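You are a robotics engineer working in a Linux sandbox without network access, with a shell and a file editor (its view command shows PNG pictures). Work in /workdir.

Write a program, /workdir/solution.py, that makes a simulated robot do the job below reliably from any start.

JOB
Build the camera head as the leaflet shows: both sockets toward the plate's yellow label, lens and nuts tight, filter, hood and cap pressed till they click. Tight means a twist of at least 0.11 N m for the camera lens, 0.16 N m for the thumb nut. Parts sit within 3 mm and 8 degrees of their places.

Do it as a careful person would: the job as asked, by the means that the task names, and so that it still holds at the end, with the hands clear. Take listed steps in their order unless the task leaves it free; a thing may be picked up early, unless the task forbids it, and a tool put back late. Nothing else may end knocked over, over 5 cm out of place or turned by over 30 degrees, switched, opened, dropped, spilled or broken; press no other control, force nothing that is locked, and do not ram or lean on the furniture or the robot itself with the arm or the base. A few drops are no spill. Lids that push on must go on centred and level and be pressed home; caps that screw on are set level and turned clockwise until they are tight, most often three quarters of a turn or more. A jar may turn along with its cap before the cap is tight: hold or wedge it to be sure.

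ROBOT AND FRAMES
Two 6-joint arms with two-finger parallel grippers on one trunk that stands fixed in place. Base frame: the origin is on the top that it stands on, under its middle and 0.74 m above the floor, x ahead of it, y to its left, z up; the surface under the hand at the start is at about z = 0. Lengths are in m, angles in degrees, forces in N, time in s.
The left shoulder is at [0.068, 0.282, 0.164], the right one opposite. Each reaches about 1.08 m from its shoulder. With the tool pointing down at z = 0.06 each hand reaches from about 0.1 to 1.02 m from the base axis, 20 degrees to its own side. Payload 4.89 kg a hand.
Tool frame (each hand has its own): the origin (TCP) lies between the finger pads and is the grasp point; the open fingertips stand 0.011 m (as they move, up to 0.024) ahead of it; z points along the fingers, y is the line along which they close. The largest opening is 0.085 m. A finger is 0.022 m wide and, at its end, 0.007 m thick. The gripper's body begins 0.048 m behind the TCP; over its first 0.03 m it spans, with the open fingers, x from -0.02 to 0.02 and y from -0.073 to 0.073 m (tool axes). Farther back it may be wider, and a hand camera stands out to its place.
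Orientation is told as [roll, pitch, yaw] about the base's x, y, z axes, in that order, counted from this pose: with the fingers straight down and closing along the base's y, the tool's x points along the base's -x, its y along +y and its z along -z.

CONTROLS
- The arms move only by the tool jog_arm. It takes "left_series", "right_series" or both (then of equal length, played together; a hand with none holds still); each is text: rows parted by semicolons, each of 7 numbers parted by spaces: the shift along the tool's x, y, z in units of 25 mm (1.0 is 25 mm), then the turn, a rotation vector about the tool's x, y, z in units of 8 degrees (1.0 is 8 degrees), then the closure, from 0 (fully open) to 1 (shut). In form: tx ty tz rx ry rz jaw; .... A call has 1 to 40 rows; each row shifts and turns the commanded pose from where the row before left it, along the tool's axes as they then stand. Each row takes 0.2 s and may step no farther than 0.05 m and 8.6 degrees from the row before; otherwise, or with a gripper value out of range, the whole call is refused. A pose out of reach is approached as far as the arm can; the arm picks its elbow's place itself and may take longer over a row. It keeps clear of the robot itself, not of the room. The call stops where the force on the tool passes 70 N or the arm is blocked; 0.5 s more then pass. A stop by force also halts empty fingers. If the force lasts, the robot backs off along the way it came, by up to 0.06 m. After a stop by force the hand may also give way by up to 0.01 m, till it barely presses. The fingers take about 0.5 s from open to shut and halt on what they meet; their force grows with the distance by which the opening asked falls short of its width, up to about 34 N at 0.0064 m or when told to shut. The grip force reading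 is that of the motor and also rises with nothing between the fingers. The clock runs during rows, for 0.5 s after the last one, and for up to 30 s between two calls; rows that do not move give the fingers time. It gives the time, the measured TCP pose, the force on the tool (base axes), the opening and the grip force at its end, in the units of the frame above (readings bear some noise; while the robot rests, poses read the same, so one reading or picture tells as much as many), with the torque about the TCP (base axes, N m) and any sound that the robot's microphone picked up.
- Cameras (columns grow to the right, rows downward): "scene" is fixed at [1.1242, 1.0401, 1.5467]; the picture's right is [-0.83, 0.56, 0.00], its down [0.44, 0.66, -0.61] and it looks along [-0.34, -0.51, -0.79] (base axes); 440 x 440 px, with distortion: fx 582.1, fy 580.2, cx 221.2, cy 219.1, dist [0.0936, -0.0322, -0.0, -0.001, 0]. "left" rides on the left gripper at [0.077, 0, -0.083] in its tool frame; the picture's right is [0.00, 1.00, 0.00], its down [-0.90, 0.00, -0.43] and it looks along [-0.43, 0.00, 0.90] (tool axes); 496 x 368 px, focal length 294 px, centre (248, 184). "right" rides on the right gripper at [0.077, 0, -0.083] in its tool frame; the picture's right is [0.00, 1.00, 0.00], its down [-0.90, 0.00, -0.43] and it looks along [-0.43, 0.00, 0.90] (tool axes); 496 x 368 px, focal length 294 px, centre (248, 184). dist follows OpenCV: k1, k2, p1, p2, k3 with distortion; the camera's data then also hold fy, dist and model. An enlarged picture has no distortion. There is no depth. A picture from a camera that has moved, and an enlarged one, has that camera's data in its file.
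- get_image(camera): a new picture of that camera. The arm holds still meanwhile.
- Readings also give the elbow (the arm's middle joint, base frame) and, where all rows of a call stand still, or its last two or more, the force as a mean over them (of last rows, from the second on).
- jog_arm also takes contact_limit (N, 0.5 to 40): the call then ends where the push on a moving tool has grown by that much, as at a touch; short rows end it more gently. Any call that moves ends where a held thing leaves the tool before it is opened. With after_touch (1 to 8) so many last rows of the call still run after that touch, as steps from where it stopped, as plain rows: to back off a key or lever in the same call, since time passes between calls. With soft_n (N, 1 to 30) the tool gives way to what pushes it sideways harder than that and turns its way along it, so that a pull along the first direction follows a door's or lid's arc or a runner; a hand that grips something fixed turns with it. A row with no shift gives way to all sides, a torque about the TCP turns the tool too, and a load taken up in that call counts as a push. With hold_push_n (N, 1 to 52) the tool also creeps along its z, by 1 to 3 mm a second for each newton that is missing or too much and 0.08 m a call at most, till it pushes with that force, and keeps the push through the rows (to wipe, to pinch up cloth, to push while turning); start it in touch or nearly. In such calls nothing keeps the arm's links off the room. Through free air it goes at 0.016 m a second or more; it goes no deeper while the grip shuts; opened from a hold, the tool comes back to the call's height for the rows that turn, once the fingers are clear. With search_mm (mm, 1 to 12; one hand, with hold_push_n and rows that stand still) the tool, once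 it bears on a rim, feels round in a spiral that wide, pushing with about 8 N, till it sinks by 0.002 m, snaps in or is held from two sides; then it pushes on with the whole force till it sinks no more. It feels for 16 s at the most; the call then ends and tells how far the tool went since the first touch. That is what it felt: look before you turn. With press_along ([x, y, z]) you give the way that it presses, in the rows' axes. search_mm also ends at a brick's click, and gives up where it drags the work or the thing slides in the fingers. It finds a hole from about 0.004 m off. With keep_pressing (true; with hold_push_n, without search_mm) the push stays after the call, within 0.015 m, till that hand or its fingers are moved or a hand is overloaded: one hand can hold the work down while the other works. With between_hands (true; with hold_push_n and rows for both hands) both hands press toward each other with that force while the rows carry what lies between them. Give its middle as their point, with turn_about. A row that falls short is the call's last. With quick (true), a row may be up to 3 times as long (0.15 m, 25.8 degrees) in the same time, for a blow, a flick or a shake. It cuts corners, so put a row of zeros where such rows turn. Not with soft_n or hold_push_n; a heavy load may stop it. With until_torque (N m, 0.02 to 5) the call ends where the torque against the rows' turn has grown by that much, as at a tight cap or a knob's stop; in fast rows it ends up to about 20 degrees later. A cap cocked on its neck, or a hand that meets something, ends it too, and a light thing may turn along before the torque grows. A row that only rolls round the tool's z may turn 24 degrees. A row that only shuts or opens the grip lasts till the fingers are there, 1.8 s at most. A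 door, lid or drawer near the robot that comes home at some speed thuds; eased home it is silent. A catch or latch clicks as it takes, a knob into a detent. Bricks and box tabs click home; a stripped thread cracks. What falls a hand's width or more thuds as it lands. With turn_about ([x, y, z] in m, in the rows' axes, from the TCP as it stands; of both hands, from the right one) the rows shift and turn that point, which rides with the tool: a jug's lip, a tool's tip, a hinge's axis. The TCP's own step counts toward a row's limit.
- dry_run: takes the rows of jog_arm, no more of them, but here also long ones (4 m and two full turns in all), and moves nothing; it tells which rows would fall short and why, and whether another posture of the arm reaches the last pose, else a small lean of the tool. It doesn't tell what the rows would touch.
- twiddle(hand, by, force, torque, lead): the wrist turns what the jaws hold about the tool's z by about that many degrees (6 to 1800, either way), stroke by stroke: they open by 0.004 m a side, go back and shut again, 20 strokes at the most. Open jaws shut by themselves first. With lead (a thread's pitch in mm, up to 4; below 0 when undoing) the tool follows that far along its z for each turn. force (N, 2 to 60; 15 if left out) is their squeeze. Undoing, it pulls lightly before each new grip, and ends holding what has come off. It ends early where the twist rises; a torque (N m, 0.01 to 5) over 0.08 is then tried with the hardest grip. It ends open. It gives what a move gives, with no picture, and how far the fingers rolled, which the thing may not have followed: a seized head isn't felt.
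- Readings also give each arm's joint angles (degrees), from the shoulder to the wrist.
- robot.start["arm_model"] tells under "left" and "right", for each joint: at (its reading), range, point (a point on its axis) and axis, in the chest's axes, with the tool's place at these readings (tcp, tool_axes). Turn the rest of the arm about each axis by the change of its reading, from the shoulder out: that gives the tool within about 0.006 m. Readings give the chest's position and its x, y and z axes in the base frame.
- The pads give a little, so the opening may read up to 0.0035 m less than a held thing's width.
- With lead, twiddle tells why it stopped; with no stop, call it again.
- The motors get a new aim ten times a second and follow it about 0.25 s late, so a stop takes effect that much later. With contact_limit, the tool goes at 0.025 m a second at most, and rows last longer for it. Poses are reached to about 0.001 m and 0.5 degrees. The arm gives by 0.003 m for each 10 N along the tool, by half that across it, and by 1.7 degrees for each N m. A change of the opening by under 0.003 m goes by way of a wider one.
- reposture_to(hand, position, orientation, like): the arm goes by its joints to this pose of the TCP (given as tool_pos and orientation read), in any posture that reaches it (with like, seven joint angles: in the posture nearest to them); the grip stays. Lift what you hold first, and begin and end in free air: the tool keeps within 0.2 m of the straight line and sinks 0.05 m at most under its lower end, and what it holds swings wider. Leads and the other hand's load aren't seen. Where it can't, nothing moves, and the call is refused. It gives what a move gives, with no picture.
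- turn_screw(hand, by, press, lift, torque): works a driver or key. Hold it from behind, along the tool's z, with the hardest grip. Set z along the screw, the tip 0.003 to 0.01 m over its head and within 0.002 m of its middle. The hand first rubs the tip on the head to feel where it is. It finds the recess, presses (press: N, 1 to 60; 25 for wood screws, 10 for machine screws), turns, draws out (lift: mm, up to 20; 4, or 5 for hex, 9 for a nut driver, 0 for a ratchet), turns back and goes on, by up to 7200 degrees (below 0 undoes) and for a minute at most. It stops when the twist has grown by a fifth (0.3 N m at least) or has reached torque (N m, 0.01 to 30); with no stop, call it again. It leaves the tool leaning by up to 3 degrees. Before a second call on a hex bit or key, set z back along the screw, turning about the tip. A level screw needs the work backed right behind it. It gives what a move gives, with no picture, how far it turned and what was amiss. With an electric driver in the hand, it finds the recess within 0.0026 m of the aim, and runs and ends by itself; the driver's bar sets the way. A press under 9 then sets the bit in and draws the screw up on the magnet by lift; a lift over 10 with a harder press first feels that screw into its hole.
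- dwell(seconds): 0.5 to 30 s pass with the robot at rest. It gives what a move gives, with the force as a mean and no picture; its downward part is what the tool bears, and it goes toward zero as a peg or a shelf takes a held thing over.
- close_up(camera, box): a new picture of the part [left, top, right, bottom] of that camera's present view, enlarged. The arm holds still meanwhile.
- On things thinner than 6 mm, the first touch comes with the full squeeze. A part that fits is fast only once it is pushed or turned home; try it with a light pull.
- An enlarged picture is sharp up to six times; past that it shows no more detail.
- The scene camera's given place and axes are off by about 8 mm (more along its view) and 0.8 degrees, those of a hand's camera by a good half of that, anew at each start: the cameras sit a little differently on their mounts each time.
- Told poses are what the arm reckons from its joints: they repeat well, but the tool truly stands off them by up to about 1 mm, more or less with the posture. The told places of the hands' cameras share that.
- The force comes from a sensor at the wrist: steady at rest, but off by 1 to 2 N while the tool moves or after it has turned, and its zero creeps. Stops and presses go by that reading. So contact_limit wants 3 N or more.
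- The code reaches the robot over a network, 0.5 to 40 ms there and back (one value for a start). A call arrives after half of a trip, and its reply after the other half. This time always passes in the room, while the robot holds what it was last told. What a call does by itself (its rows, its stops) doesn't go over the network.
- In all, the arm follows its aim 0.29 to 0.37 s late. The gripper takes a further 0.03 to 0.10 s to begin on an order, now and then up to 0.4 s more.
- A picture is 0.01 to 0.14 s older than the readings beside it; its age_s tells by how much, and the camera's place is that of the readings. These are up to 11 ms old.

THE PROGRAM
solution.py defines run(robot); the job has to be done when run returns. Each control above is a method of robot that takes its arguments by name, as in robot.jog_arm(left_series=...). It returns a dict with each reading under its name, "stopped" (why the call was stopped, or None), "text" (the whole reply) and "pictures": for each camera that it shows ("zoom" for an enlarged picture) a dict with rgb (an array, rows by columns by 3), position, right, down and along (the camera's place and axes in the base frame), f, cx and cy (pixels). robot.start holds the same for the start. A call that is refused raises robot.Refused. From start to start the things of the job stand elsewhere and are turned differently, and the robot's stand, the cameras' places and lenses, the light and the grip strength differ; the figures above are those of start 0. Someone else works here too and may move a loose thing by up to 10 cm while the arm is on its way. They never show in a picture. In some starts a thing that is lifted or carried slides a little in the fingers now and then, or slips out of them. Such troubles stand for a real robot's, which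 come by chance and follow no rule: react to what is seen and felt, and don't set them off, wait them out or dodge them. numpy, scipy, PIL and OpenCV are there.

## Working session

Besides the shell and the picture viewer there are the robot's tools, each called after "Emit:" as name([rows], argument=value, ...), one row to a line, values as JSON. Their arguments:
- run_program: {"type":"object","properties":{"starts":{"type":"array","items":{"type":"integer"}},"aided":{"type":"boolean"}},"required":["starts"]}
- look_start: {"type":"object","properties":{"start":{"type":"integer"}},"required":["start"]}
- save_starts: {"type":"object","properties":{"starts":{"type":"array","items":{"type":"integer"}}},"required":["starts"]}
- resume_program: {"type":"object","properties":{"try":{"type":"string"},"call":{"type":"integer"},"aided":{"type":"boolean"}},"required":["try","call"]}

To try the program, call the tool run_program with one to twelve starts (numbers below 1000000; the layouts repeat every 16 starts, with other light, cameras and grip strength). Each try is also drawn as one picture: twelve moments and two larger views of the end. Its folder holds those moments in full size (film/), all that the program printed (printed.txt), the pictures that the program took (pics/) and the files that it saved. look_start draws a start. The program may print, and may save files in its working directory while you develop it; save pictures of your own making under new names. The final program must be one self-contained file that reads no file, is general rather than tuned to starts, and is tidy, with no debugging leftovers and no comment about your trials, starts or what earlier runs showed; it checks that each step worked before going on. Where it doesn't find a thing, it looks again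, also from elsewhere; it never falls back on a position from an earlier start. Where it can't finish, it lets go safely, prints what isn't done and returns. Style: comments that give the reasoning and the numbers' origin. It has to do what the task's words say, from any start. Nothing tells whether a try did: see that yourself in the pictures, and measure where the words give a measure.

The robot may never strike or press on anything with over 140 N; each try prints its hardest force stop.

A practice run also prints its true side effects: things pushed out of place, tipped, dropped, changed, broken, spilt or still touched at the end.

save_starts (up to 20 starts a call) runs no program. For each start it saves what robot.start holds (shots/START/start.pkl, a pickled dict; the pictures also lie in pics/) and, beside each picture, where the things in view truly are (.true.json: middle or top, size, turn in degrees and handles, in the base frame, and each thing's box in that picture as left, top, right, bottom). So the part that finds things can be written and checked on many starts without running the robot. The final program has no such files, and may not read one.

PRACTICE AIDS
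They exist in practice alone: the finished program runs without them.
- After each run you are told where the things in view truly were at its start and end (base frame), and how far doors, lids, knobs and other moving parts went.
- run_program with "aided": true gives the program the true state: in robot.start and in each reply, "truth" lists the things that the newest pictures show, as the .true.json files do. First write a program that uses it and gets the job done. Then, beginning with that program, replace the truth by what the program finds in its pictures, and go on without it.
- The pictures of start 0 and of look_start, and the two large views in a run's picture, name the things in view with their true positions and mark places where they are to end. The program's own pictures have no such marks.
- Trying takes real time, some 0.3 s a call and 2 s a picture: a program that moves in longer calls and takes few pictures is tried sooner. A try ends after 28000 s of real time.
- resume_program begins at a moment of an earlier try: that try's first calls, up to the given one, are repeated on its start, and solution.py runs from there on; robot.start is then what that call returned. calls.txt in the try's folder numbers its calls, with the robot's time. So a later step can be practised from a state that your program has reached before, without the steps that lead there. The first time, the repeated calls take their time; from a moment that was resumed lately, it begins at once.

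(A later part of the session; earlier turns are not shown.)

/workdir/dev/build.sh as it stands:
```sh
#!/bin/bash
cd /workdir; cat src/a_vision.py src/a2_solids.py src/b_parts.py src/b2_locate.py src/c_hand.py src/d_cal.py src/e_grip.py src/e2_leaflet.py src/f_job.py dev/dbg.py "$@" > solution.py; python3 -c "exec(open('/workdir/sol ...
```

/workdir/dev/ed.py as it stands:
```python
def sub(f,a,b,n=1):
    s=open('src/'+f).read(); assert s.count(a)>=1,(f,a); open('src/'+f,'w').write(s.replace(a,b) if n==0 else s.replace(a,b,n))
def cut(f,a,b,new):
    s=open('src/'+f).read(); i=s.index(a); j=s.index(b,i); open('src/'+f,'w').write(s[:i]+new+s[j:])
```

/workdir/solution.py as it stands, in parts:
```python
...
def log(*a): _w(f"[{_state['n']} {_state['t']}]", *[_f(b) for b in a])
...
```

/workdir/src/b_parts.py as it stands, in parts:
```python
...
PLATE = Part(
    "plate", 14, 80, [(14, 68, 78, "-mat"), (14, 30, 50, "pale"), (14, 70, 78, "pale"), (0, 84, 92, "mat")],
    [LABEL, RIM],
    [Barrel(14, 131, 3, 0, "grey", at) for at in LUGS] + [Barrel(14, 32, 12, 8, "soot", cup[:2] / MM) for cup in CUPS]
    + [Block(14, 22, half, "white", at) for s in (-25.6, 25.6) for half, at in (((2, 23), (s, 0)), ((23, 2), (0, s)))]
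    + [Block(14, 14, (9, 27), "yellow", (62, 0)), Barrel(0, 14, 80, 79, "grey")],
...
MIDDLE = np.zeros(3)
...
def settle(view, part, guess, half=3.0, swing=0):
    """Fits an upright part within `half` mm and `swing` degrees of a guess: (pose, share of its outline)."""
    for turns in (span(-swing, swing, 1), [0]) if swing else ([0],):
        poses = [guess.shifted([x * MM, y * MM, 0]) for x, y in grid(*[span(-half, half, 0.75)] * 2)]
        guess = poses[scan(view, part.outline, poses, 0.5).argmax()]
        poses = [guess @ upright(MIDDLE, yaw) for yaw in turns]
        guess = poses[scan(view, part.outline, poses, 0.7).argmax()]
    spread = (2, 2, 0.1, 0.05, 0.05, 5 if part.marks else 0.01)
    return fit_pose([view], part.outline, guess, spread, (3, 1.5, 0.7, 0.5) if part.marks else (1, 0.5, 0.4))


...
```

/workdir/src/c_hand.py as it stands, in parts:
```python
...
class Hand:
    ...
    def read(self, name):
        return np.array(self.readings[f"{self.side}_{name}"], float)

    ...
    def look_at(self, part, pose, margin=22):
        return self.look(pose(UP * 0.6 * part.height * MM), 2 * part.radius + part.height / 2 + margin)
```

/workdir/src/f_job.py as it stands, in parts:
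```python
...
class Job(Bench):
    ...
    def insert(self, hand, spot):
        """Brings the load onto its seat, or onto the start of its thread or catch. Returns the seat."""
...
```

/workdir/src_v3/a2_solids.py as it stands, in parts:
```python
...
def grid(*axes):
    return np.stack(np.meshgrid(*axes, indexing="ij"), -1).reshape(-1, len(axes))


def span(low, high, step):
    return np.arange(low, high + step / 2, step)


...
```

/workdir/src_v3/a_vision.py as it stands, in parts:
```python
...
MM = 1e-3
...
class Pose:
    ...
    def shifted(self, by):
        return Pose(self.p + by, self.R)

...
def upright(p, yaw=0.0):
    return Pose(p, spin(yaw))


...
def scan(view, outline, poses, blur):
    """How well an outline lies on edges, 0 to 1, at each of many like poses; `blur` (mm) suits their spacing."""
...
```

```bash
cd /workdir && sed -n 1,380p src/f_job.py
```

```text
# ---------------------------------------------------------------- the bench

SURE = 0.6                # quality of a sighting: true parts reach 0.7 or more, look-alikes about 0.5
TOUCH = 5.0               # N: clear of the sensor's 2 N, and half of what pushes a part through the fingers
TRAVEL = 0.2              # m: at this height the empty fingers pass 30 mm over the finished head
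BETWEEN = 0.1             # m: the y that parts the two hands' halves of the mat
TABLE_END = 0.7           # m: the x of the table's far edge
NUDGE = 30.0              # mm that an arm may shift the leaflet to reach a part beside it,
MOST_NUDGE = 45.0         # and where there is no other way to it; the job allows 50


@dataclass(eq=False)
class Thing:
    part: Part
    pose: Pose = None         # where it stands upright; None while that is unknown
    seen: np.ndarray = None   # where it was when it got lost
    fitted: bool = False

    def lose(self, where):
        self.pose, self.seen = None, where


class Bench:
    """What is known of the table, and how the hands get about on it, look round and carry things."""

    def __init__(self, robot):
        readings = dict(robot.start)
        self.left, self.right = Hand(robot, "left", readings), Hand(robot, "right", readings)
        self.plate = Thing(PLATE)
        self.things = [Thing(part) for part, _ in STEPS]
        self.leaflet = self.leaflet_home = None          # its pose now, and before the arms came near it
        self.rack = []                                   # as posts
        self.surveyor = None                             # the hand that measured the plate last
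        self.load = self.held = self.carrier = None      # the thing in a hand, its pose there, that hand
        self.failed = []                                 # tool poses at which a grip came to nothing

    # ------------------------------------------------------------ getting about

    def known(self, but=None):
        return [t for t in (self.plate, *self.things) if t.pose is not None and t not in (but, self.load)]

    def posts(self, but=None):
        """All that stands on the table, as upright cylinders (x, y, radius, bottom, top; mm)."""
        posts = [(x, y, solid.radius, z + solid.z0, z + solid.z1) for thing in self.known(but)
                 for solid in thing.part.solids if solid.z1 > solid.z0
                 for x, y, z in [thing.pose(np.r_[solid.at, 0] * MM) / MM]]
        return np.array(posts + self.rack)

    def distances(self, points, posts):
        """How far (mm) each point is from each post and, in the last column, from the leaflet."""
        x, y, z = points.T[..., None] / MM
        beside = np.hypot(x - posts[:, 0], y - posts[:, 1]) - posts[:, 2]
        return np.column_stack([np.maximum(beside, np.maximum(z - posts[:, 4], posts[:, 3] - z)),
                                leaflet_distance(self.leaflet, points)])

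    def gaps(self, hand, pose, opening, posts):
        """The gap (mm) between a hand at a pose and each obstacle."""
        return np.minimum(self.distances(pose(hull(opening)), posts).min(0),
                          self.distances(hand.housings(pose), posts).min(0) - HOUSING / MM)

    def spares_leaflet(self, hand, pose, limit=NUDGE):
        return nudge(self.leaflet_home, hand, pose) < limit

    def bother(self, hand, pose):
        """A cost, like crowding(), for any touch of the upper arm on the leaflet; steep past NUDGE."""
        past = nudge(self.leaflet_home, hand, pose) - NUDGE
        return max(0, 3 + nudge(self.leaflet, hand, pose)) / 4 + (30 + 3 * past if past > 0 else 0)

    def viewing(self, hand, pose, point):
        """A viewing pose, leaned about the point that it looks at as far as keeps the arm off the leaflet."""
        best = np.inf, None
        for degrees, bearing in grid(span(0, 40, 5), span(0, 315, 45)):
            if degrees < best[0]:
                leaned = Pose(point, turn(heading(bearing) * np.radians(degrees))) @ Pose(-point) @ pose
                if hand.reaches(leaned):
                    best = min(best, (degrees + 8 * self.bother(hand, leaned), leaned), key=lambda option: option[0])
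        return best[1]

    def other(self, hand):
        return self.right if hand is self.left else self.left

    def nearer(self, place):
        return self.left if place[1] > BETWEEN else self.right

    def travel(self, hand, goal, jaw=None):
        """Up, across and down; a load passes 20 mm over the studs and the hood."""
        level, here = TRAVEL, hand.pose
        if hand is self.carrier:
            points = self.held(cloud(self.load.part, 3)[0])
            level = (max(131, self.load.part.entry) + 20) * MM - min((points @ pose.R[2]).min() for pose in (here, goal))
            level = max(level, 0.17)
        path = [pose.shifted(UP * max(0, level - pose.p[2])) for pose in (here, goal)]
        stopped = hand.move(*path, goal, step=0.03, jaw=jaw)
        self.check_load()
        if stopped:
            raise Setback(f"the {hand.side} arm was stopped: {stopped}")
        hand.mend_aim()

    def park(self, hand):
        """High over the leaflet's end: out of the other arm's way, turned inward, with the plate in view."""
        rest = tool([0.3, 0.25 * hand.sign, 0.6], -35 if hand is self.left else 55)
        if np.linalg.norm(hand.pose.p - rest.p) > 0.01:
            self.travel(hand, rest, jaw=0)

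    def use(self, hand):
        self.park(self.other(hand))
        return hand

    def overlooks(self, first):
        """Takes the hands in turn to one place after another, and yields each with a wide view from there."""
        for x, aside, z in ((0.49, 0.33, 0.5), (0.6, 0.12, 0.42), (0.42, 0.2, 0.42), (0.42, 0.48, 0.42)):
            for hand in (first, self.other(first)):
                y = BETWEEN + aside * hand.sign
                self.travel(self.use(hand), self.viewing(hand, vantage(x, y, z), np.array([x, y, 0])), jaw=0)
                yield hand, hand.look()

    # ------------------------------------------------------------ the first look round

    def prepare(self):
        self.leaflet_home = self.view_leaflet()
        self.find_plate()
        for hand in (self.right, self.left):
            for _ in range(3):
                self.travel(self.use(hand), tool(self.plate.pose.p + [0, 0.07 * hand.sign, TRAVEL]), jaw=0)
                plate = calibrate(hand, self.plate.pose)
                if plate is not None:
                    break
                self.find_plate()
            else:
                raise Setback(f"the {hand.side} camera's pictures do not agree on the plate")
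            self.plate.pose = plate
        self.leaflet_home = self.view_leaflet()      # once more, now that the camera's true place is known
        for hand, view in self.overlooks(self.right):      # a fingertip may hide a part in the first views
            hand.overview = hand.overview or view
            self.spot_parts(hand, view)
            if self.left.overview and all(thing.pose for thing in self.things):
                break
        tubes = sorted((t.pose.p[:2] / MM for t in self.known() if t.part is TUBE), key=lambda place: place[1])
        if tubes:       # their rack is a bar 36 mm wide with a short peg for each
            self.rack = ([(*place, 3.5, 0, 32) for place in tubes]
                         + [(*(tubes[0] + t * (tubes[-1] - tubes[0])), 20, 0, TUBE.stand) for t in span(-0.1, 1.1, 0.1)])

    def spot_parts(self, hand, view):
        """Seeks the parts that stand upright in a wide view, and proves each in a close one."""
        # The nuts have no colour to tell them by, so they come last, when all else is accounted for.
        for part in sorted({part for part, _ in STEPS}, key=lambda part: (part is NUT, -part.radius, part.name)):
            lost = [t for t in self.things if t.part is part and t.pose is None]
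            under = view.camera.p * [1, 1, 0] + part.stand * MM * UP
            around = np.array([(part.radius + 25) * MM * heading(a) for a in range(0, 360, 10)])
            tries = len(lost) + 3
            for score, place in search(view, part.zones, under, (0.25, 0.4), max(1, part.radius / 25) * MM):
                free = all(np.linalg.norm((t.pose.p - place)[:2]) / MM > 0.7 * t.part.radius + part.radius
                           for t in self.known())
                on_mat = view.sample("mat", place * [1, 1, 0] + around).mean() > 0.35
                if lost and tries and score > 0.55 and free and on_mat:
                    tries -= 1
                    pose, quality = sight(hand.look_at(part, upright(place), 40), part, place, 0.015)
                    log("spot", part.name, score, pose, quality)
                    if quality > SURE:
                        lost.pop(0).pose = pose

    def view_leaflet(self):
        """Measures the leaflet with the camera turned back toward the robot and the upper arm steep."""
        for hand, y in ((self.right, 0), (self.left, 0.15), (self.right, -0.1)):
            self.travel(self.use(hand), tool([0.45, y, 0.42], -165 * hand.sign), jaw=0)
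            pose, share = sight_leaflet(hand.look())
            log("leaflet", pose, share)
            if share > 0.6:
                self.leaflet = pose
                return pose
        raise Setback("the leaflet is nowhere to be seen")

    # ------------------------------------------------------------ the plate

    def find_plate(self):
        for hand, view in self.overlooks(self.right):
            for _, place in search(view, PLATE.zones, view.camera.p * [1, 1, 0], (0.25, 0.4), 3 * MM)[:2]:
                pose, quality = sight(hand.look_at(PLATE, upright(place), 40), PLATE, place, 0.015)
                log("find plate", pose, quality)
                if quality > 0.45:
                    return self.move_plate(pose)
        raise Setback("the plate is nowhere to be seen")

    def move_plate(self, pose):
        pose = upright(pose.p * [1, 1, 0], pose.yaw)
        for thing in self.things:
            if thing.fitted:
                thing.pose = pose @ self.plate.pose.inv() @ thing.pose
        self.plate.pose = pose

    def view_plate(self, hand):
        """Measures the plate from beside the label, where no fitted part hides it."""
        for _ in range(3):
            plate = self.plate.pose
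            self.travel(self.use(hand), tool(plate([0.06, 0, TRAVEL + 0.02]), plate.yaw - 90 * hand.sign), jaw=0)
            pose, share = settle(hand.look_at(PLATE, plate, 10), PLATE, plate, 4.5)
            log("plate", pose, share)
            if share > 0.35:      # the finished head leaves half of the outline in sight
                self.surveyor = hand
                return self.move_plate(pose)
            self.find_plate()
        raise Setback("the plate cannot be measured")

    def watch_plate(self, hand):
        """The resting hand checks that nobody has moved the plate while `hand` was on its way."""
        view = self.other(hand).look_at(PLATE, self.plate.pose, 10)
        pose, share = settle(view, PLATE, self.plate.pose)
        log("watch", pose, share)
        if share < 0.12 or np.linalg.norm(pose.p - self.plate.pose.p) > 5 * MM:
            self.surveyor = None
            raise Setback("the plate is not where it was")

    # ------------------------------------------------------------ lost parts

    def hide_things(self, view, things):
        hide(view, np.vstack([thing.pose(cloud(thing.part, 3)[0]) for thing in things]), 2.4)

    def mask(self, view, things):
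        """The view with these things, the leaflet and the hand's own fingers left out."""
        self.hide_things(view, things)
        y, up = grid(fill(-HALF_SHEET, HALF_SHEET, 8), fill(0, 1, 0.03)).T
        for top in (0, SHEET_TOP):      # the stand's floor and the sheet
            hide(view, self.leaflet(np.column_stack([-4 - SHEET_BACK * up, y, top * up]) * MM), 7)
        fingers = hull(85)[(np.abs(hull(85)[:, 1]) > 0.04) & (hull(85)[:, 2] > -0.05)]
        hide(view, (view.told @ HAND_CAMERA.inv())(fingers), 6)
        return view

    def examine(self, part, place):
        """Looks at a place from three sides for a part in any pose: (pose, quality)."""
        hand, posts = self.use(self.nearer(place)), self.posts()
        inward = (self.plate.pose.p - place) * [1, 1, 0]
        poses = [self.viewing(hand, tool(place - back * heading(yaw) + UP * (TRAVEL - place[2] / 2), yaw), place)
                 for yaw in range(0, 360, 20) for back in (0.07, 0, -0.07)]
        poses = [pose for pose in poses
                 if pose and self.spares_leaflet(hand, pose) and self.gaps(hand, pose, 85, posts).min() > 12]

        def merit(pose):
            """Far from the eyes already chosen, but not where the head may block the view."""
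            eye = pose(HAND_CAMERA.p)
            across = max(0, (eye - place) @ inward / (inward @ inward + 1e-6)) * (np.linalg.norm(inward) < 0.13)
            return min(np.linalg.norm(eye - other) for other in eyes) - 0.1 * across

        eyes, chosen, views = [place + 0.27 * UP], [], []
        while poses and len(chosen) < 3:
            chosen.append(max(poses, key=merit))
            eyes = [pose(HAND_CAMERA.p) for pose in chosen]
        # On top of the head the part is seen against the fitted ones, so only its own kind is masked there.
        things = [t for t in self.known() if place[2] < 0.05 or t.part is part or t is self.plate]
        for pose in sorted(chosen, key=hand.wrist):
            self.travel(hand, pose, jaw=0)
            views.append(self.mask(hand.look(place, part.size + 60), things))
        found = locate(views, part, place) if views else (None, 0)
        log("examine", part.name, place / MM, *found)
        return found

    def find(self, thing):
        """The pose of a lost thing, however it lies."""
        part, seen = thing.part, self.plate.pose.p if thing.seen is None else thing.seen
        best, tried, doubtful = (None, SURE - 0.1), [], []
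        circles = [(*self.plate.pose.p[:2] / MM, PLATE.radius)] + [post[:3] for post in self.rack]
        self.view_leaflet()
        for n, (_, view) in enumerate(self.overlooks(self.nearer(seen))):
            # Plate and rack look like parts themselves, so they wait till both hands have searched the open mat.
            places, more = suspects(self.mask(view, self.known()), part, seen, circles)
            doubtful = sorted(doubtful + more, key=lambda place: np.linalg.norm(place - seen))
            if n == 1 and self.things[0].fitted:      # it may also have come to rest on the head
                top = max(t.pose.p[2] + t.part.height * MM for t in self.things if t.fitted)
                doubtful += [self.plate.pose(at + top * UP) for at in [MIDDLE] + [0.75 * stud for stud in STUDS]]
            if n % 2:
                places, doubtful = places + doubtful, []
            while places:
                place = places.pop(0)
                if all(np.linalg.norm(place - other) > 0.02 for other in tried):
                    tried.append(place)
                    pose, quality = self.examine(part, place)
                    if quality > SURE + 0.05:
                        return pose
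                    if quality > SURE - 0.2:      # it may have lain at the pictures' edge
                        places.insert(0, pose(part.middle))
                    best = max(best, (pose, quality), key=lambda found: found[1])
        if best[0] is None:
            raise Setback(f"the {part.name} is nowhere to be seen")
        return best[0]

    def takes(self, part, pose):
        """The upright grips on a standing part that the arm can get to."""
        hand = self.nearer(pose.p)
        return [goal for grip in grips(part) if hand.reaches(goal := pose @ grip) and self.spares_leaflet(hand, goal)]

    def stand_up(self, thing):
        """Finds a lost thing and handles it until it stands upright where the fingers can take it."""
        part, pose = thing.part, self.find(thing)
        for _ in range(5):
            hand, posts = self.nearer(pose.p), self.posts()
            stand = min((0, part.stand), key=lambda z: abs(pose.p[2] / MM - z))
            standing = upright(pose.p * [1, 1, 0] + stand * MM * UP, pose.yaw)
            if pose.tilt < 5 and np.linalg.norm(standing.p - pose.p) < 3 * MM and any(
                    self.gaps(hand, goal, part.width + GAP, posts).min() > 5 for goal in self.takes(part, standing)):
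                thing.pose = standing
                return
            thing.lose(pose(part.middle))
            self.regrip(thing, pose)
            self.view_leaflet()
            pose, quality = self.examine(part, thing.seen)
            if quality < SURE - 0.1:
                pose = self.find(thing)
        raise Setback(f"the {part.name} will not stand upright")

    def way_in(self, hand, goal, opening, posts):
        """The direction from which the fingers can come to a pose, and the cost of that way; or None."""
        failed = any(np.allclose(goal.R, other.R, atol=0.3) and np.allclose(goal.p, other.p, atol=0.01)
                     for other in self.failed)
        if failed or not hand.reaches(goal, 160) or not self.spares_leaflet(hand, goal, MOST_NUDGE):
            return None
        near = self.gaps(hand, goal, opening, posts)
        solid = posts * [1, 1, 1, 0, 1]       # what overhangs is in the way from above
        for back in (UP, -goal.R[:, 2]) if near.min() > 1 else ():
            gap = np.minimum(near, self.gaps(hand, goal.shifted(0.05 * (back if back is not UP else MIDDLE)), opening, solid))
            if gap.min() > 1:
                return back, crowding(gap) + self.bother(hand, goal)

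    def regrip(self, thing, pose):
        """Takes a thing that lies askew or is hard to get at, and sets it on the open mat, as near upright as may be."""
        part, posts, plan = thing.part, self.posts(), (-np.inf,)
        opening = part.width + GAP + 2
        hands = [hand for hand in (self.left, self.right) if (pose.p[1] - BETWEEN) * hand.sign > -0.08]
        for merit, grip, rest in regrips(part, pose):
            if merit < plan[0]:
                break
            for hand in hands if not in_the_way(part, grip) else ():
                way = self.way_in(hand, pose @ grip, opening, posts)
                if way and merit - way[1] > plan[0] and (room := self.room(hand, part, rest, grip, pose.p)):
                    plan = merit - way[1], hand, grip, way[0], room
        if len(plan) == 1:
            return self.shove(part, pose, hands)
        _, hand, grip, back, room = plan
        goal = pose @ grip
        log("regrip", part.name, plan[0], hand.side, "lean", 180 - goal.tilt, 180 - room.tilt, "tilt", pose.tilt, (room @ grip.inv()).tilt, "room", room.p / MM, "wrist", hand.wrist(goal), hand.wrist(room))
        self.failed.append(goal)
        self.travel(self.use(hand), goal.shifted(0.06 * back), jaw=closure(opening))
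        if hand.move(goal, step=0.004, contact_limit=TOUCH):      # at the very end this is the table
            hand.move(hand.pose.shifted(MM * back))
        taken = np.linalg.norm(hand.pose.p - goal.p) < 5 * MM
        if taken:
            hand.still(2, jaw=SHUT)
            taken = abs(hand.opening - part.width) < 4
        if taken:
            self.load, self.held, self.carrier = thing, Pose(R=grip.R.T) @ Pose(-grip.p), hand
            caught = hand.move(goal.shifted(0.06 * back), step=0.006, contact_limit=12)
            self.check_load()
            if not caught:
                self.failed.pop()
                return self.put_down(room)
            hand.move(goal, step=0.004, contact_limit=TOUCH)
            self.let_go()
        hand.still(jaw=closure(opening))
        hand.move(goal.shifted(0.06 * back), step=0.02)
        raise Setback(f"the {part.name} could not be taken up")

    def shove(self, part, pose, hands):
        """Pushes a part that the fingers cannot get round by 40 mm toward the open."""
        posts, points, plan = self.posts(), pose(cloud(part, 3)[0]), (-np.inf,)
        for ahead, start in shoves(part, pose):
            # It may slide along what it touches, but not run into it, nor toward the table's edge.
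            way = np.array([self.distances(points + s * MM * ahead, posts).min(0) for s in (0, 8, 20, 40)])
            deeper = np.maximum(0, np.minimum(way[0], 0) - way)
            merit = np.minimum(way[-1], 30).sum() - 10 * deeper.sum()
            if merit < plan[0] or deeper.max() > 8 or ahead[0] > 0 and pose.p[0] > TABLE_END - 0.08:
                continue
            for hand in hands:
                ways = [self.way_in(hand, start.shifted(s * MM * ahead), 0, posts) for s in (0, 20, 40)]
                if all(ways):
                    plan = max(plan, (merit - ways[0][1], hand, start, ahead, ways[0][0]), key=lambda p: p[0])
        if len(plan) == 1:
            raise Setback(f"the fingers cannot get at the {part.name}")
        _, hand, start, ahead, back = plan
        log("shove", part.name, hand.side, start, ahead)
        self.failed.append(start)
```

```bash
cd /workdir && sed -n 381,710p src/f_job.py
```

```text
        self.travel(self.use(hand), start.shifted(0.06 * back), jaw=SHUT)
        if not hand.move(start, step=0.004, contact_limit=TOUCH):
            hand.move(start.shifted(0.042 * ahead), step=0.003, contact_limit=TOUCH)
            hand.move(hand.pose.shifted(-0.004 * ahead))
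        hand.move(hand.pose.shifted(0.06 * back), step=0.02)

    # ------------------------------------------------------------ carrying

    def check_load(self):
        thing, hand = self.load, self.carrier
        if thing and hand.opening < thing.part.width - 4:
            hand.still(3)
            if hand.opening > 3:
                raise Setback(f"the {thing.part.name} has swung round in the fingers")
            thing.lose(hand.pose.p)
            self.load = self.held = self.carrier = None
            raise Setback(f"the {thing.part.name} slipped out of the fingers")

    def let_go(self):
        # Inside the ring light there is room for only 5 mm before the finger meets the filter.
        hand, thing = self.carrier, self.load
        thing.lose((hand.pose @ self.held)(thing.part.middle))
        self.load = self.held = self.carrier = None
        hand.still(jaw=closure(thing.part.width + (4 if thing.part.by_wall else GAP)))

    def rise(self, hand):
        hand.move(hand.pose.shifted(max(0.02, TRAVEL - hand.pose.p[2]) * UP), step=0.02)

    def room(self, hand, part, rest, grip, near):
        """A tool pose that sets a part down as `rest` on bare mat, far from other things and the edge; or None."""
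        posts, view = self.posts(), hand.overview
        spots = grid(span(0.38, 0.58, 0.025), BETWEEN + hand.sign * span(0.1, 0.6, 0.025), [0])
        around = spots[:, None] + [r * heading(a) for r in (0.03, 0.06, 0.09) for a in range(0, 360, 30)]
        uv = view.pixels(around)
        bare = np.maximum(view.sample("mat", around), (np.abs(uv - view.centre) < view.centre).all(-1) & ~view.inside(uv))
        free = (np.linalg.norm(spots[:, None, :2] / MM - posts[:, :2], axis=2) - posts[:, 2]).min(1)
        # The leaflet's end may come forward by twice the shift of its middle.
        free = np.minimum(free, leaflet_distance(self.leaflet_home, spots) - 2 * NUDGE) - part.size / 2
        merit = np.minimum(free, 110) - 50 * np.linalg.norm(spots - near, axis=1) - 500 * (1 - bare.mean(1))
        merit -= [12 * self.bother(hand, tool(spot + 0.02 * UP)) for spot in spots]
        for spot in spots[np.argsort(-merit)][free[np.argsort(-merit)] > 15][:8]:
            poses = [upright(spot, yaw) @ Pose(-rest(part.middle) * [1, 1, 0]) @ rest @ grip for yaw in range(0, 360, 15)]
            poses = [pose for pose in poses if hand.reaches(pose, 150) and self.spares_leaflet(hand, pose)]
            # With the wrist a quarter turn round, the next grip is in its range from either side.
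            for pose in sorted(poses, key=lambda pose: abs(abs(hand.wrist(pose)) - 70) / 20 + self.bother(hand, pose)):
                if self.gaps(hand, pose, part.width + GAP, posts).min() > 10:
                    return pose

    def put_down(self, goal):
        """Sets the load on the mat by touch, with the tool at about this pose."""
        hand = self.carrier
        self.travel(hand, goal.shifted(0.03 * UP))
        hand.move(goal.shifted(-0.008 * UP), step=0.002, contact_limit=TOUCH - 1)
        self.let_go()
        self.rise(hand)

    def unload(self):
        """Sets the load down as it hangs."""
        hand, part = self.carrier, self.load.part
        R = (hand.pose @ self.held).R
        rest = Pose(-UP * (cloud(part, 3)[0] @ R[2]).min(), R)
        room = self.room(hand, part, rest, self.held.inv(), hand.pose.p)
        if room is None:
            raise Setback(f"there is no room to set the {part.name} down")
        self.put_down(room)


# ---------------------------------------------------------------- the job

PITCH = 1.0               # mm a turn, of both threads
TRIES = 6                 # for each step


class Job(Bench):
    def seats(self, part, spot):
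        """The poses in which a part may sit: any turn if it is round, else as its symmetry allows."""
        return [self.plate.pose @ upright(spot + part.seat * MM * UP, yaw)
                for yaw in np.arange(0, 360, part.period if part.marks else 5)]

    def ease(self, hand, pose, part, posts):
        """How good a tool pose is: room round the hand counts most, then the shorter turn of the wrist."""
        if not hand.reaches(pose):
            return -np.inf
        return -(crowding(self.gaps(hand, pose, part.width + GAP, posts)) + self.bother(hand, pose)
                 + abs(hand.wrist(pose) - hand.wrist(hand.pose)) / 200)

    def posts_round(self, spot):
        """The posts but for those on a seat's own axis, which pass between the fingers."""
        posts = self.posts()
        return posts[np.linalg.norm(posts[:, :2] - self.plate.pose(spot)[:2] / MM, axis=1) > 5]

    def fetch(self, thing, spot):
        """Takes an upright thing in the grip that suits both where it stands and where it goes."""
        part = thing.part
        hand = self.use(self.nearer(thing.pose.p))
        if hand is not self.surveyor:       # the two arms' frames differ by up to 1 mm, more than some seats allow
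            self.view_plate(hand)
        opening, posts = part.width + GAP, self.posts(but=thing)

        def merit(grip):
            ease = self.ease(hand, thing.pose @ grip, part, posts)
            if part.marks:      # its turn in the fingers decides how the hand must stand over the plate
                ease += max(self.ease(hand, seat @ grip, part, self.posts_round(spot)) for seat in self.seats(part, spot))
            return ease

        grip, known = max(grips(part), key=merit), thing.pose
        log("fetch", part.name, thing.pose, "yaw", tool_yaw(thing.pose @ grip), "merit", merit(grip), "clear", self.gaps(hand, thing.pose @ grip, opening, posts).min())
        self.travel(hand, (known @ grip).shifted(0.06 * UP), jaw=closure(opening))
        thing.lose(known.p)
        pose, quality = sight(hand.look_at(part, known), part, known.p, 0.01, known.yaw)
        log("sight", pose, quality)
        if quality < SURE - 0.1:
            raise Setback(f"the {part.name} is not where it was")
        goal = pose @ grip if part.marks else upright(pose.p, known.yaw) @ grip
        hand.move(goal.shifted((part.height - part.tips + 12) * MM * UP), step=0.02)
        if hand.move(goal, step=0.004, contact_limit=TOUCH):
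            raise Setback(f"the fingers met something over the {part.name}")
        hand.still(2, jaw=SHUT)
        pose, share = settle(hand.look_at(part, pose), part, pose)
        log("gripped", pose, share)
        if abs(hand.opening - part.width) > 3 or share < 0.25:
            hand.still(jaw=closure(opening))
            raise Setback(f"the {part.name} did not come between the fingers")
        self.load, self.held, self.carrier = thing, hand.pose.inv() @ pose, hand
        return hand

    def look_at_load(self):
        self.check_load()
        held = measure_hold(self.carrier, self.load.part, self.held)
        if held is None:
            raise Setback(f"the {self.load.part.name} lies askew in the fingers")
        self.held = held

    def foot(self):
        """The height of the load's foot, in mm."""
        return (self.carrier.pose @ self.held).p[2] / MM

    def insert(self, hand, spot):
        """Brings the load onto its seat, or onto the start of its thread or catch. Returns the seat."""
        part, posts = self.load.part, self.posts_round(spot)

        def merit(seat):
            pose = seat @ self.held.inv()
            if part.torque:     # the first stroke must be long enough to catch the thread
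                return -abs(hand.wrist(pose) - (WRIST_END - 15))
            return self.ease(hand, pose, part, posts)

        seat = max(self.seats(part, spot), key=merit)
        log("insert", part.name, seat, "yaw", tool_yaw(seat @ self.held.inv()), "merit", merit(seat), "clear", self.gaps(hand, seat @ self.held.inv(), part.width + GAP, posts).min())

        def over(foot, aside=MIDDLE):
            return (seat @ self.held.inv()).shifted((foot - part.seat) * MM * UP + aside)

        self.travel(hand, over(max(131, part.entry) + 20))
        self.watch_plate(hand)
        hand.move(over(part.entry + 18), step=0.02)
        # Should it land on the rim, it tries the aim once more and then six places 1.2 mm round it.
        for aside in [MIDDLE, MIDDLE] + [1.2 * MM * heading(a) for a in (0, 180, 60, 240, 120, 300)]:
            self.look_at_load()
            hand.mend_aim()
            hand.move(over(part.entry + 5, aside), step=0.004)
            if self.lower(hand, over, aside):
                return seat
            hand.move(over(part.entry + 12), step=0.006)
        self.surveyor = None
        raise Setback(f"the {part.name} does not go onto its seat")

    def lower(self, hand, over, aside):
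        """Lowers the load by touch; tells whether it went in."""
        part = self.load.part
        past_rim = max(part.seat - 2, part.entry - 8)
        stopped = hand.move(over(past_rim, aside), step=0.002, contact_limit=TOUCH)
        self.check_load()
        log("lower", self.foot())
        if part.torque:
            self.look_at_load()
            return bool(stopped) and self.foot() < part.entry + 2
        if part.rim:      # a harder push through the grip would pry at the catches below; press() does the rest
            return self.clicked() or self.foot() < part.entry - 2
        # Once past the rim the seat guides it; the hand yields to a sideways push by the arm's 0.15 mm a newton.
        for _ in range(4):
            if stopped:
                if self.foot() > part.seat + 1.5:
                    self.look_at_load()
                if self.foot() < part.seat + 1.5:
                    return True
                if self.foot() > part.entry - 2:
                    return False
                aside = aside + 0.15 * MM * hand.read("ft_force") * [1, 1, 0]
            if self.foot() > part.seat + 12:
                stopped = hand.move(over(part.seat + 6, aside), step=0.005, contact_limit=TOUCH + 2)
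                if stopped:
                    continue
            stopped = hand.move(over(part.seat - 2, aside), step=0.002, contact_limit=TOUCH + 2) or "at the end"
            self.check_load()
            log("lowered", self.foot())
        return self.foot() < part.seat + 3

    def start_thread(self, hand, seat):
        """Catches the thread with one long stroke round the part's own axis, pressing about 2 N."""
        start, axis = hand.aim.shifted(hand.offset), Pose(seat.p)
        stroke = hand.wrist(start) + WRIST_END - 10
        hand.move(*[(axis @ upright(MIDDLE, -a) @ axis.inv() @ start).shifted(-(0.6 + PITCH * a / 360) * MM * UP)
                    for a in np.linspace(0, stroke, int(stroke / 7.8) + 2)[1:]])
        self.check_load()

    def tighten(self, hand, part, foot):
        """Lets twiddle run a part down whose foot is at a point on its thread, and pull it tight."""
        goal = tool(foot + (part.tips + tip_ahead(part.width)) * MM * UP, tool_yaw(hand.pose))
        if hand.move(goal, step=0.004, contact_limit=2 * TOUCH):
            raise Setback(f"the fingers met something over the {part.name}")
        for _ in range(3):
            # A third more than asked allows for the sensor.
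            stopped = hand.call("twiddle", hand=hand.side, by=1200, force=20, torque=1.33 * part.torque, lead=PITCH)["stopped"]
            hand.jaw, hand.aim = closure(hand.opening), hand.reading
            if stopped:
                break
        if "torque asked" not in (stopped or ""):
            raise Setback(f"the {part.name} did not come tight: {stopped}")

    def clicked(self):
        """Whether this step's catch has taken, and those under it still hold."""
        return self.left.catches + self.right.catches > sum(t.fitted for t in self.things if t.part.rim)

    def press(self, hand, part, seat):
        """Presses on the part's rim with both fingertips until it clicks.

        The stiffest catch, the cap's, takes about 11 N, and the weaker ones under it may let go from
        15 N on. So the force grows in small steps, set by depth: arm and head give 0.5 mm a newton.
        """
        pose = tool(seat.p + (part.height + tip_ahead(part.rim)) * MM * UP, tool_yaw(hand.pose))
        hand.move(pose.shifted(0.02 * UP), step=0.02)
        hand.still(jaw=closure(part.rim))
        hand.move(pose.shifted(0.008 * UP), step=0.006)
        for force in (6, 10, 12, 14, 16, 20, 26):
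            hand.move(pose.shifted((1 - 0.5 * force) * MM * UP), step=0.002, contact_limit=force + TOUCH)
            log("press", force, (hand.pose.p - pose.p) / MM, self.clicked())
            hand.move(pose.shifted(0.004 * UP), step=0.003)      # held off centre, a catch takes only when let go
            if self.clicked():
                break

    def sitting(self, hand, part, spot):
        """Looks whether a part sits on its seat's axis, at whatever height: its pose, or None."""
        self.view_plate(hand)
        seat = self.seats(part, spot)[0]
        view = hand.look_at(part, seat)
        poses = [seat.shifted(z * MM * UP) for z in span(-3, 20, 0.5)]
        guess = poses[scan(view, part.outline, poses, 0.5).argmax()]
        pose, share = fit_pose([view], part.outline, guess, (0.4, 0.4, 2, 0.3, 0.3, 2 if part.marks else 0.01), (1, 0.5, 0.4))
        if part is CAMERA and not shows_socket(view, pose):      # its outline is square; only the socket tells its turn
            share = 0
        log("sitting", part.name, (pose.p - seat.p) / MM, wrap(pose.yaw - seat.yaw), share)
        return pose if share > 0.4 and np.linalg.norm((pose.p - seat.p)[:2]) < 2.5 * MM else None

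    def fit(self, thing, spot):
        """One try at a step; it takes the thing up from wherever the last try left it."""
        part, hand, pose = thing.part, self.surveyor or self.right, None
        if thing.pose and not self.takes(part, thing.pose):      # a leaning grip must first bring it nearer
            thing.lose(thing.pose.p)
        if thing.pose is None and thing.seen is not None and np.linalg.norm((thing.seen - self.plate.pose(spot))[:2]) < 0.06:
            pose = self.sitting(hand, part, spot)
        if pose is None:
            if thing.pose is None:
                self.stand_up(thing)
            hand = self.fetch(thing, spot)
            pose = self.insert(hand, spot)
            if part.torque:
                self.start_thread(hand, pose)
                pose = pose.shifted((min(self.foot(), part.entry - 1) - part.seat) * MM * UP)
            self.let_go()
        elif part.torque or part.rim:
            grip = max(grips(part), key=lambda grip: self.ease(hand, pose @ grip, part, self.posts_round(spot)))
            self.travel(hand, (pose @ grip).shifted(0.04 * UP), jaw=closure(part.width + GAP))
        if part.torque:
            self.tighten(hand, part, pose.p)
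        if part.rim and not self.clicked():
            self.press(hand, part, self.seats(part, spot)[0])
        self.rise(hand)
        pose = self.sitting(hand, part, spot)
        seat = self.seats(part, spot)[0]
        if pose is None:
            raise Setback(f"the {part.name} is not on its seat")
        if part.rim and not self.clicked():
            thing.pose = pose
            raise Setback(f"the {part.name} did not click, or a catch under it has let go")
        if abs(pose.p[2] - seat.p[2]) > 2.5 * MM or part.marks and abs(wrap(pose.yaw - seat.yaw)) > 20:
            thing.pose = None if part.torque or part.rim else pose      # a loose part is lifted and set anew
            raise Setback(f"the {part.name} does not sit right")
        thing.pose, thing.fitted = seat, True

    def clear_hands(self):
        """Sets down what is held and takes both hands away; a slip on the way only empties the hand sooner."""
        for _ in range(3):
            try:
                if self.load:
                    self.unload()
                for hand in sorted((self.left, self.right), key=lambda hand: hand.pose.p[2]):
                    self.park(hand)
                return
            except Setback as setback:
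                print(f"While clearing the hands, {setback}.")

    def build(self):
        self.prepare()
        for number, (thing, (_, spot)) in enumerate(zip(self.things, STEPS), 1):
            for _ in range(TRIES):
                try:
                    self.fit(thing, spot)
                    break
                except Setback as setback:
                    log("SETBACK", setback)
                    print(f"Step {number}: {setback}.")
                    self.clear_hands()
            else:
                raise Setback(f"step {number} failed {TRIES} times")


def run(robot):
    job = Job(robot)
    try:
        job.build()
        print("The camera head is built.")
    except Setback as setback:
        print(f"Gave up: {setback}. Not fitted: {', '.join(t.part.name for t in job.things if not t.fitted)}.")
    job.clear_hands()
```

```bash
cd /workdir && cp -r src src_v4 && python3 - <<'EOF'
import sys; sys.path.insert(0,'dev')
from ed import *
cut('b_parts.py','    for turns in (span(-swing','    spread = (2, 2, 0.1','''    def centred(pose):
        poses = [pose.shifted([x * MM, y * MM, 0]) for x, y in grid(*[span(-half, half, 0.75)] * 2)]
        return poses[scan(view, part.outline, poses, 0.5).argmax()]

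    guess = centred(guess)
    if swing:
        turned = [guess @ upright(MIDDLE, yaw) for yaw in span(-swing, swing, 1)]
        guess = centred(turned[scan(view, part.outline, turned, 0.7).argmax()])
''')
sub('f_job.py','''            pose, share = settle(hand.look_at(PLATE, plate, 10), PLATE, plate, 4.5)
''','''            # The plate lies loose, so it turns along a little when a thread comes tight.
            pose, share = settle(hand.look_at(PLATE, plate, 10), PLATE, plate, half=4.5, swing=45)
''')
EOF
cat > dev/final.sh <<'EOF'
#!/bin/bash
cd /workdir; cat src/0_head.py src/a_vision.py src/a2_solids.py src/b_parts.py src/b2_locate.py src/c_hand.py src/d_cal.py src/e_grip.py src/e2_leaflet.py src/f_job.py | grep -v '^ *log(' > solution.py; python3 -c "exec(open('/workdir/solution.py').read())"; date
EOF
chmod +x dev/final.sh; touch src/0_head.py; dev/final.sh; awk 'length>120{print FILENAME": "FNR": "length}' solution.py; python3 -m pyflakes solution.py 2>&1 | head; python3 -m pycodestyle --version; ls; ls dev
```

```text
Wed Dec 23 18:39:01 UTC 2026
solution.py: 380: 125
solution.py: 388: 126
solution.py: 495: 124
solution.py: 688: 122
solution.py: 875: 122
solution.py: 906: 122
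solution.py: 1165: 122
solution.py: 1264: 121
solution.py: 1315: 121
solution.py: 1487: 126
solution.py: 1492: 121
solution.py: 1580: 122
solution.py: 1587: 122
solution.py: 1648: 122
solution.py: 1753: 127
solution.py: 1787: 126
solution.py: 1797: 125
python3.13: No module named pyflakes
dev
pics
runs
shots
solution.py
src
src_v1
src_v2
src_v3
src_v4
start0
build.sh
dbg.py
det1.py
det2.py
det3.py
det4.py
drops.py
ed.py
final.sh
geo1.py
geo2.py
geo3.py
geo4.py
geo5.py
geo6.py
geo7.py
geo8.py
ih1.py
layouts.py
leaf.pkl
leaves.py
lib0.py
loc.pkl
m.png
m1.png
m2.png
mont.py
off.py
pic.py
plate14.json
shots.py
t1.py
t10.py
t11.py
t12.py
t13.py
t14.py
t15.py
t16.py
t17.py
t18.py
t19.py
t2.py
t20.py
t21.py
t22.py
t23.py
t24.py
t25.py
t26.py
t27.py
t28.py
t3.py
t30.py
t4.py
t5.py
t6.py
t7.py
t8.py
t9.py
vis0.py
x1.py
x10.py
x11.py
x12.py
x13.py
x14.py
x15.py
x16.py
x17.py
x18.py
x19.py
x2.py
x20.py
x3.py
x4.py
x5.py
x6.py
x7.py
x8.py
x9.py
xh.py
xlib.py
python3.13: No module named pycodestyle
```

```bash
cd /workdir && awk 'length>120{print FNR": "$0}' solution.py; python3 - <<'EOF'
import ast, re, collections
src=open('solution.py').read()
t=ast.parse(src)
names=collections.Counter(re.findall(r'[A-Za-z_][A-Za-z_0-9]*',src))
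for n in ast.walk(t):
    if isinstance(n,(ast.FunctionDef,ast.ClassDef)) and names[n.name]<2: print('unused def',n.name)
for n in t.body:
    if isinstance(n,ast.Assign):
        for x in ast.walk(n.targets[0]):
            if isinstance(x,ast.Name) and names[x.id]<2: print('unused const',x.id)
# unused locals
for f in ast.walk(t):
    if isinstance(f,ast.FunctionDef):
        st={x.id for x in ast.walk(f) if isinstance(x,ast.Name) and isinstance(x.ctx,ast.Store)}|{a.arg for a in f.args.args}
        ld={x.id for x in ast.walk(f) if isinstance(x,ast.Name) and isinstance(x.ctx,ast.Load)}
        u=st-ld-{'_','self'}
        if u: print('unused local',f.name,u)
attrs=collections.Counter(x.attr for x in ast.walk(t) if isinstance(x,ast.Attribute) and isinstance(x.ctx,ast.Load))
for x in ast.walk(t):
    if isinstance(x,ast.Attribute) and isinstance(x.ctx,ast.Store) and not attrs[x.attr]: print('unused attr',x.attr)
for c in ["mat","blue","red","grey","metal","yellow","brass","dark","light","navy","black","soot","pale","white"]:
    print(c, len(re.findall('"-?'+c+'"',src)), end='; ')
EOF
```

```text
380:         return np.min([(self.half - np.abs(p[..., :2] - self.at)).min(-1), p[..., 2] - self.z0, self.z1 - p[..., 2]], axis=0)
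388:                          + [line((x, y, self.z0), (x, y, self.z1), ANY, int(self.z1 - self.z0) // 2) for x in xs for y in ys])
495:     [Barrel(0, 17, 53, 33, "soot"), Barrel(17, 18.3, 49.9, 35.7, "-dark"), Block(0, 17.4, (10.5, 11.75), "soot", (62.8, 0))]
688:         colour, area = np.sum([np.hstack(m.match(middle.R, middle.p, m.cells(middle.p[None]))) for m in matchers], axis=0)
875:         degrees = np.hypot(roll, np.degrees(np.linalg.norm(tip))) + 0.25 * min(abs(roll), np.degrees(np.linalg.norm(tip)))
906:         path, jaws = [self.aim.shifted(self.offset), *goals], [self.jaw] + [self.jaw if jaw is None else jaw] * len(goals)
1165:     x, y, z = np.moveaxis(leaflet.inv()(hand.shoulder + np.array([arm @ spin(hand.sign * a) for a in passed])), 2, 0) / MM
1264:             level = (max(131, self.load.part.entry) + 20) * MM - min((points @ pose.R[2]).min() for pose in (here, goal))
1315:                          + [(*(tubes[0] + t * (tubes[-1] - tubes[0])), 20, 0, TUBE.stand) for t in span(-0.1, 1.1, 0.1)])
1487:             gap = np.minimum(near, self.gaps(hand, goal.shifted(0.05 * (back if back is not UP else MIDDLE)), opening, solid))
1492:         """Takes a thing that lies askew or is hard to get at, and sets it on the open mat, as near upright as may be."""
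1580:         bare = np.maximum(view.sample("mat", around), (np.abs(uv - view.centre) < view.centre).all(-1) & ~view.inside(uv))
1587:             poses = [upright(spot, yaw) @ Pose(-rest(part.middle) * [1, 1, 0]) @ rest @ grip for yaw in range(0, 360, 15)]
1648:                 ease += max(self.ease(hand, seat @ grip, part, self.posts_round(spot)) for seat in self.seats(part, spot))
1753:             stopped = hand.call("twiddle", hand=hand.side, by=1200, force=20, torque=1.33 * part.torque, lead=PITCH)["stopped"]
1787:         pose, share = fit_pose([view], part.outline, guess, (0.4, 0.4, 2, 0.3, 0.3, 2 if part.marks else 0.01), (1, 0.5, 0.4))
1797:         if thing.pose is None and thing.seen is not None and np.linalg.norm((thing.seen - self.plate.pose(spot))[:2]) < 0.06:
unused def __matmul__
unused def __call__
unused local edges {'eye'}
mat 15; blue 8; red 12; grey 4; metal 5; yellow 3; brass 2; dark 8; light 2; navy 2; black 12; soot 11; pale 7; white 9; 
```

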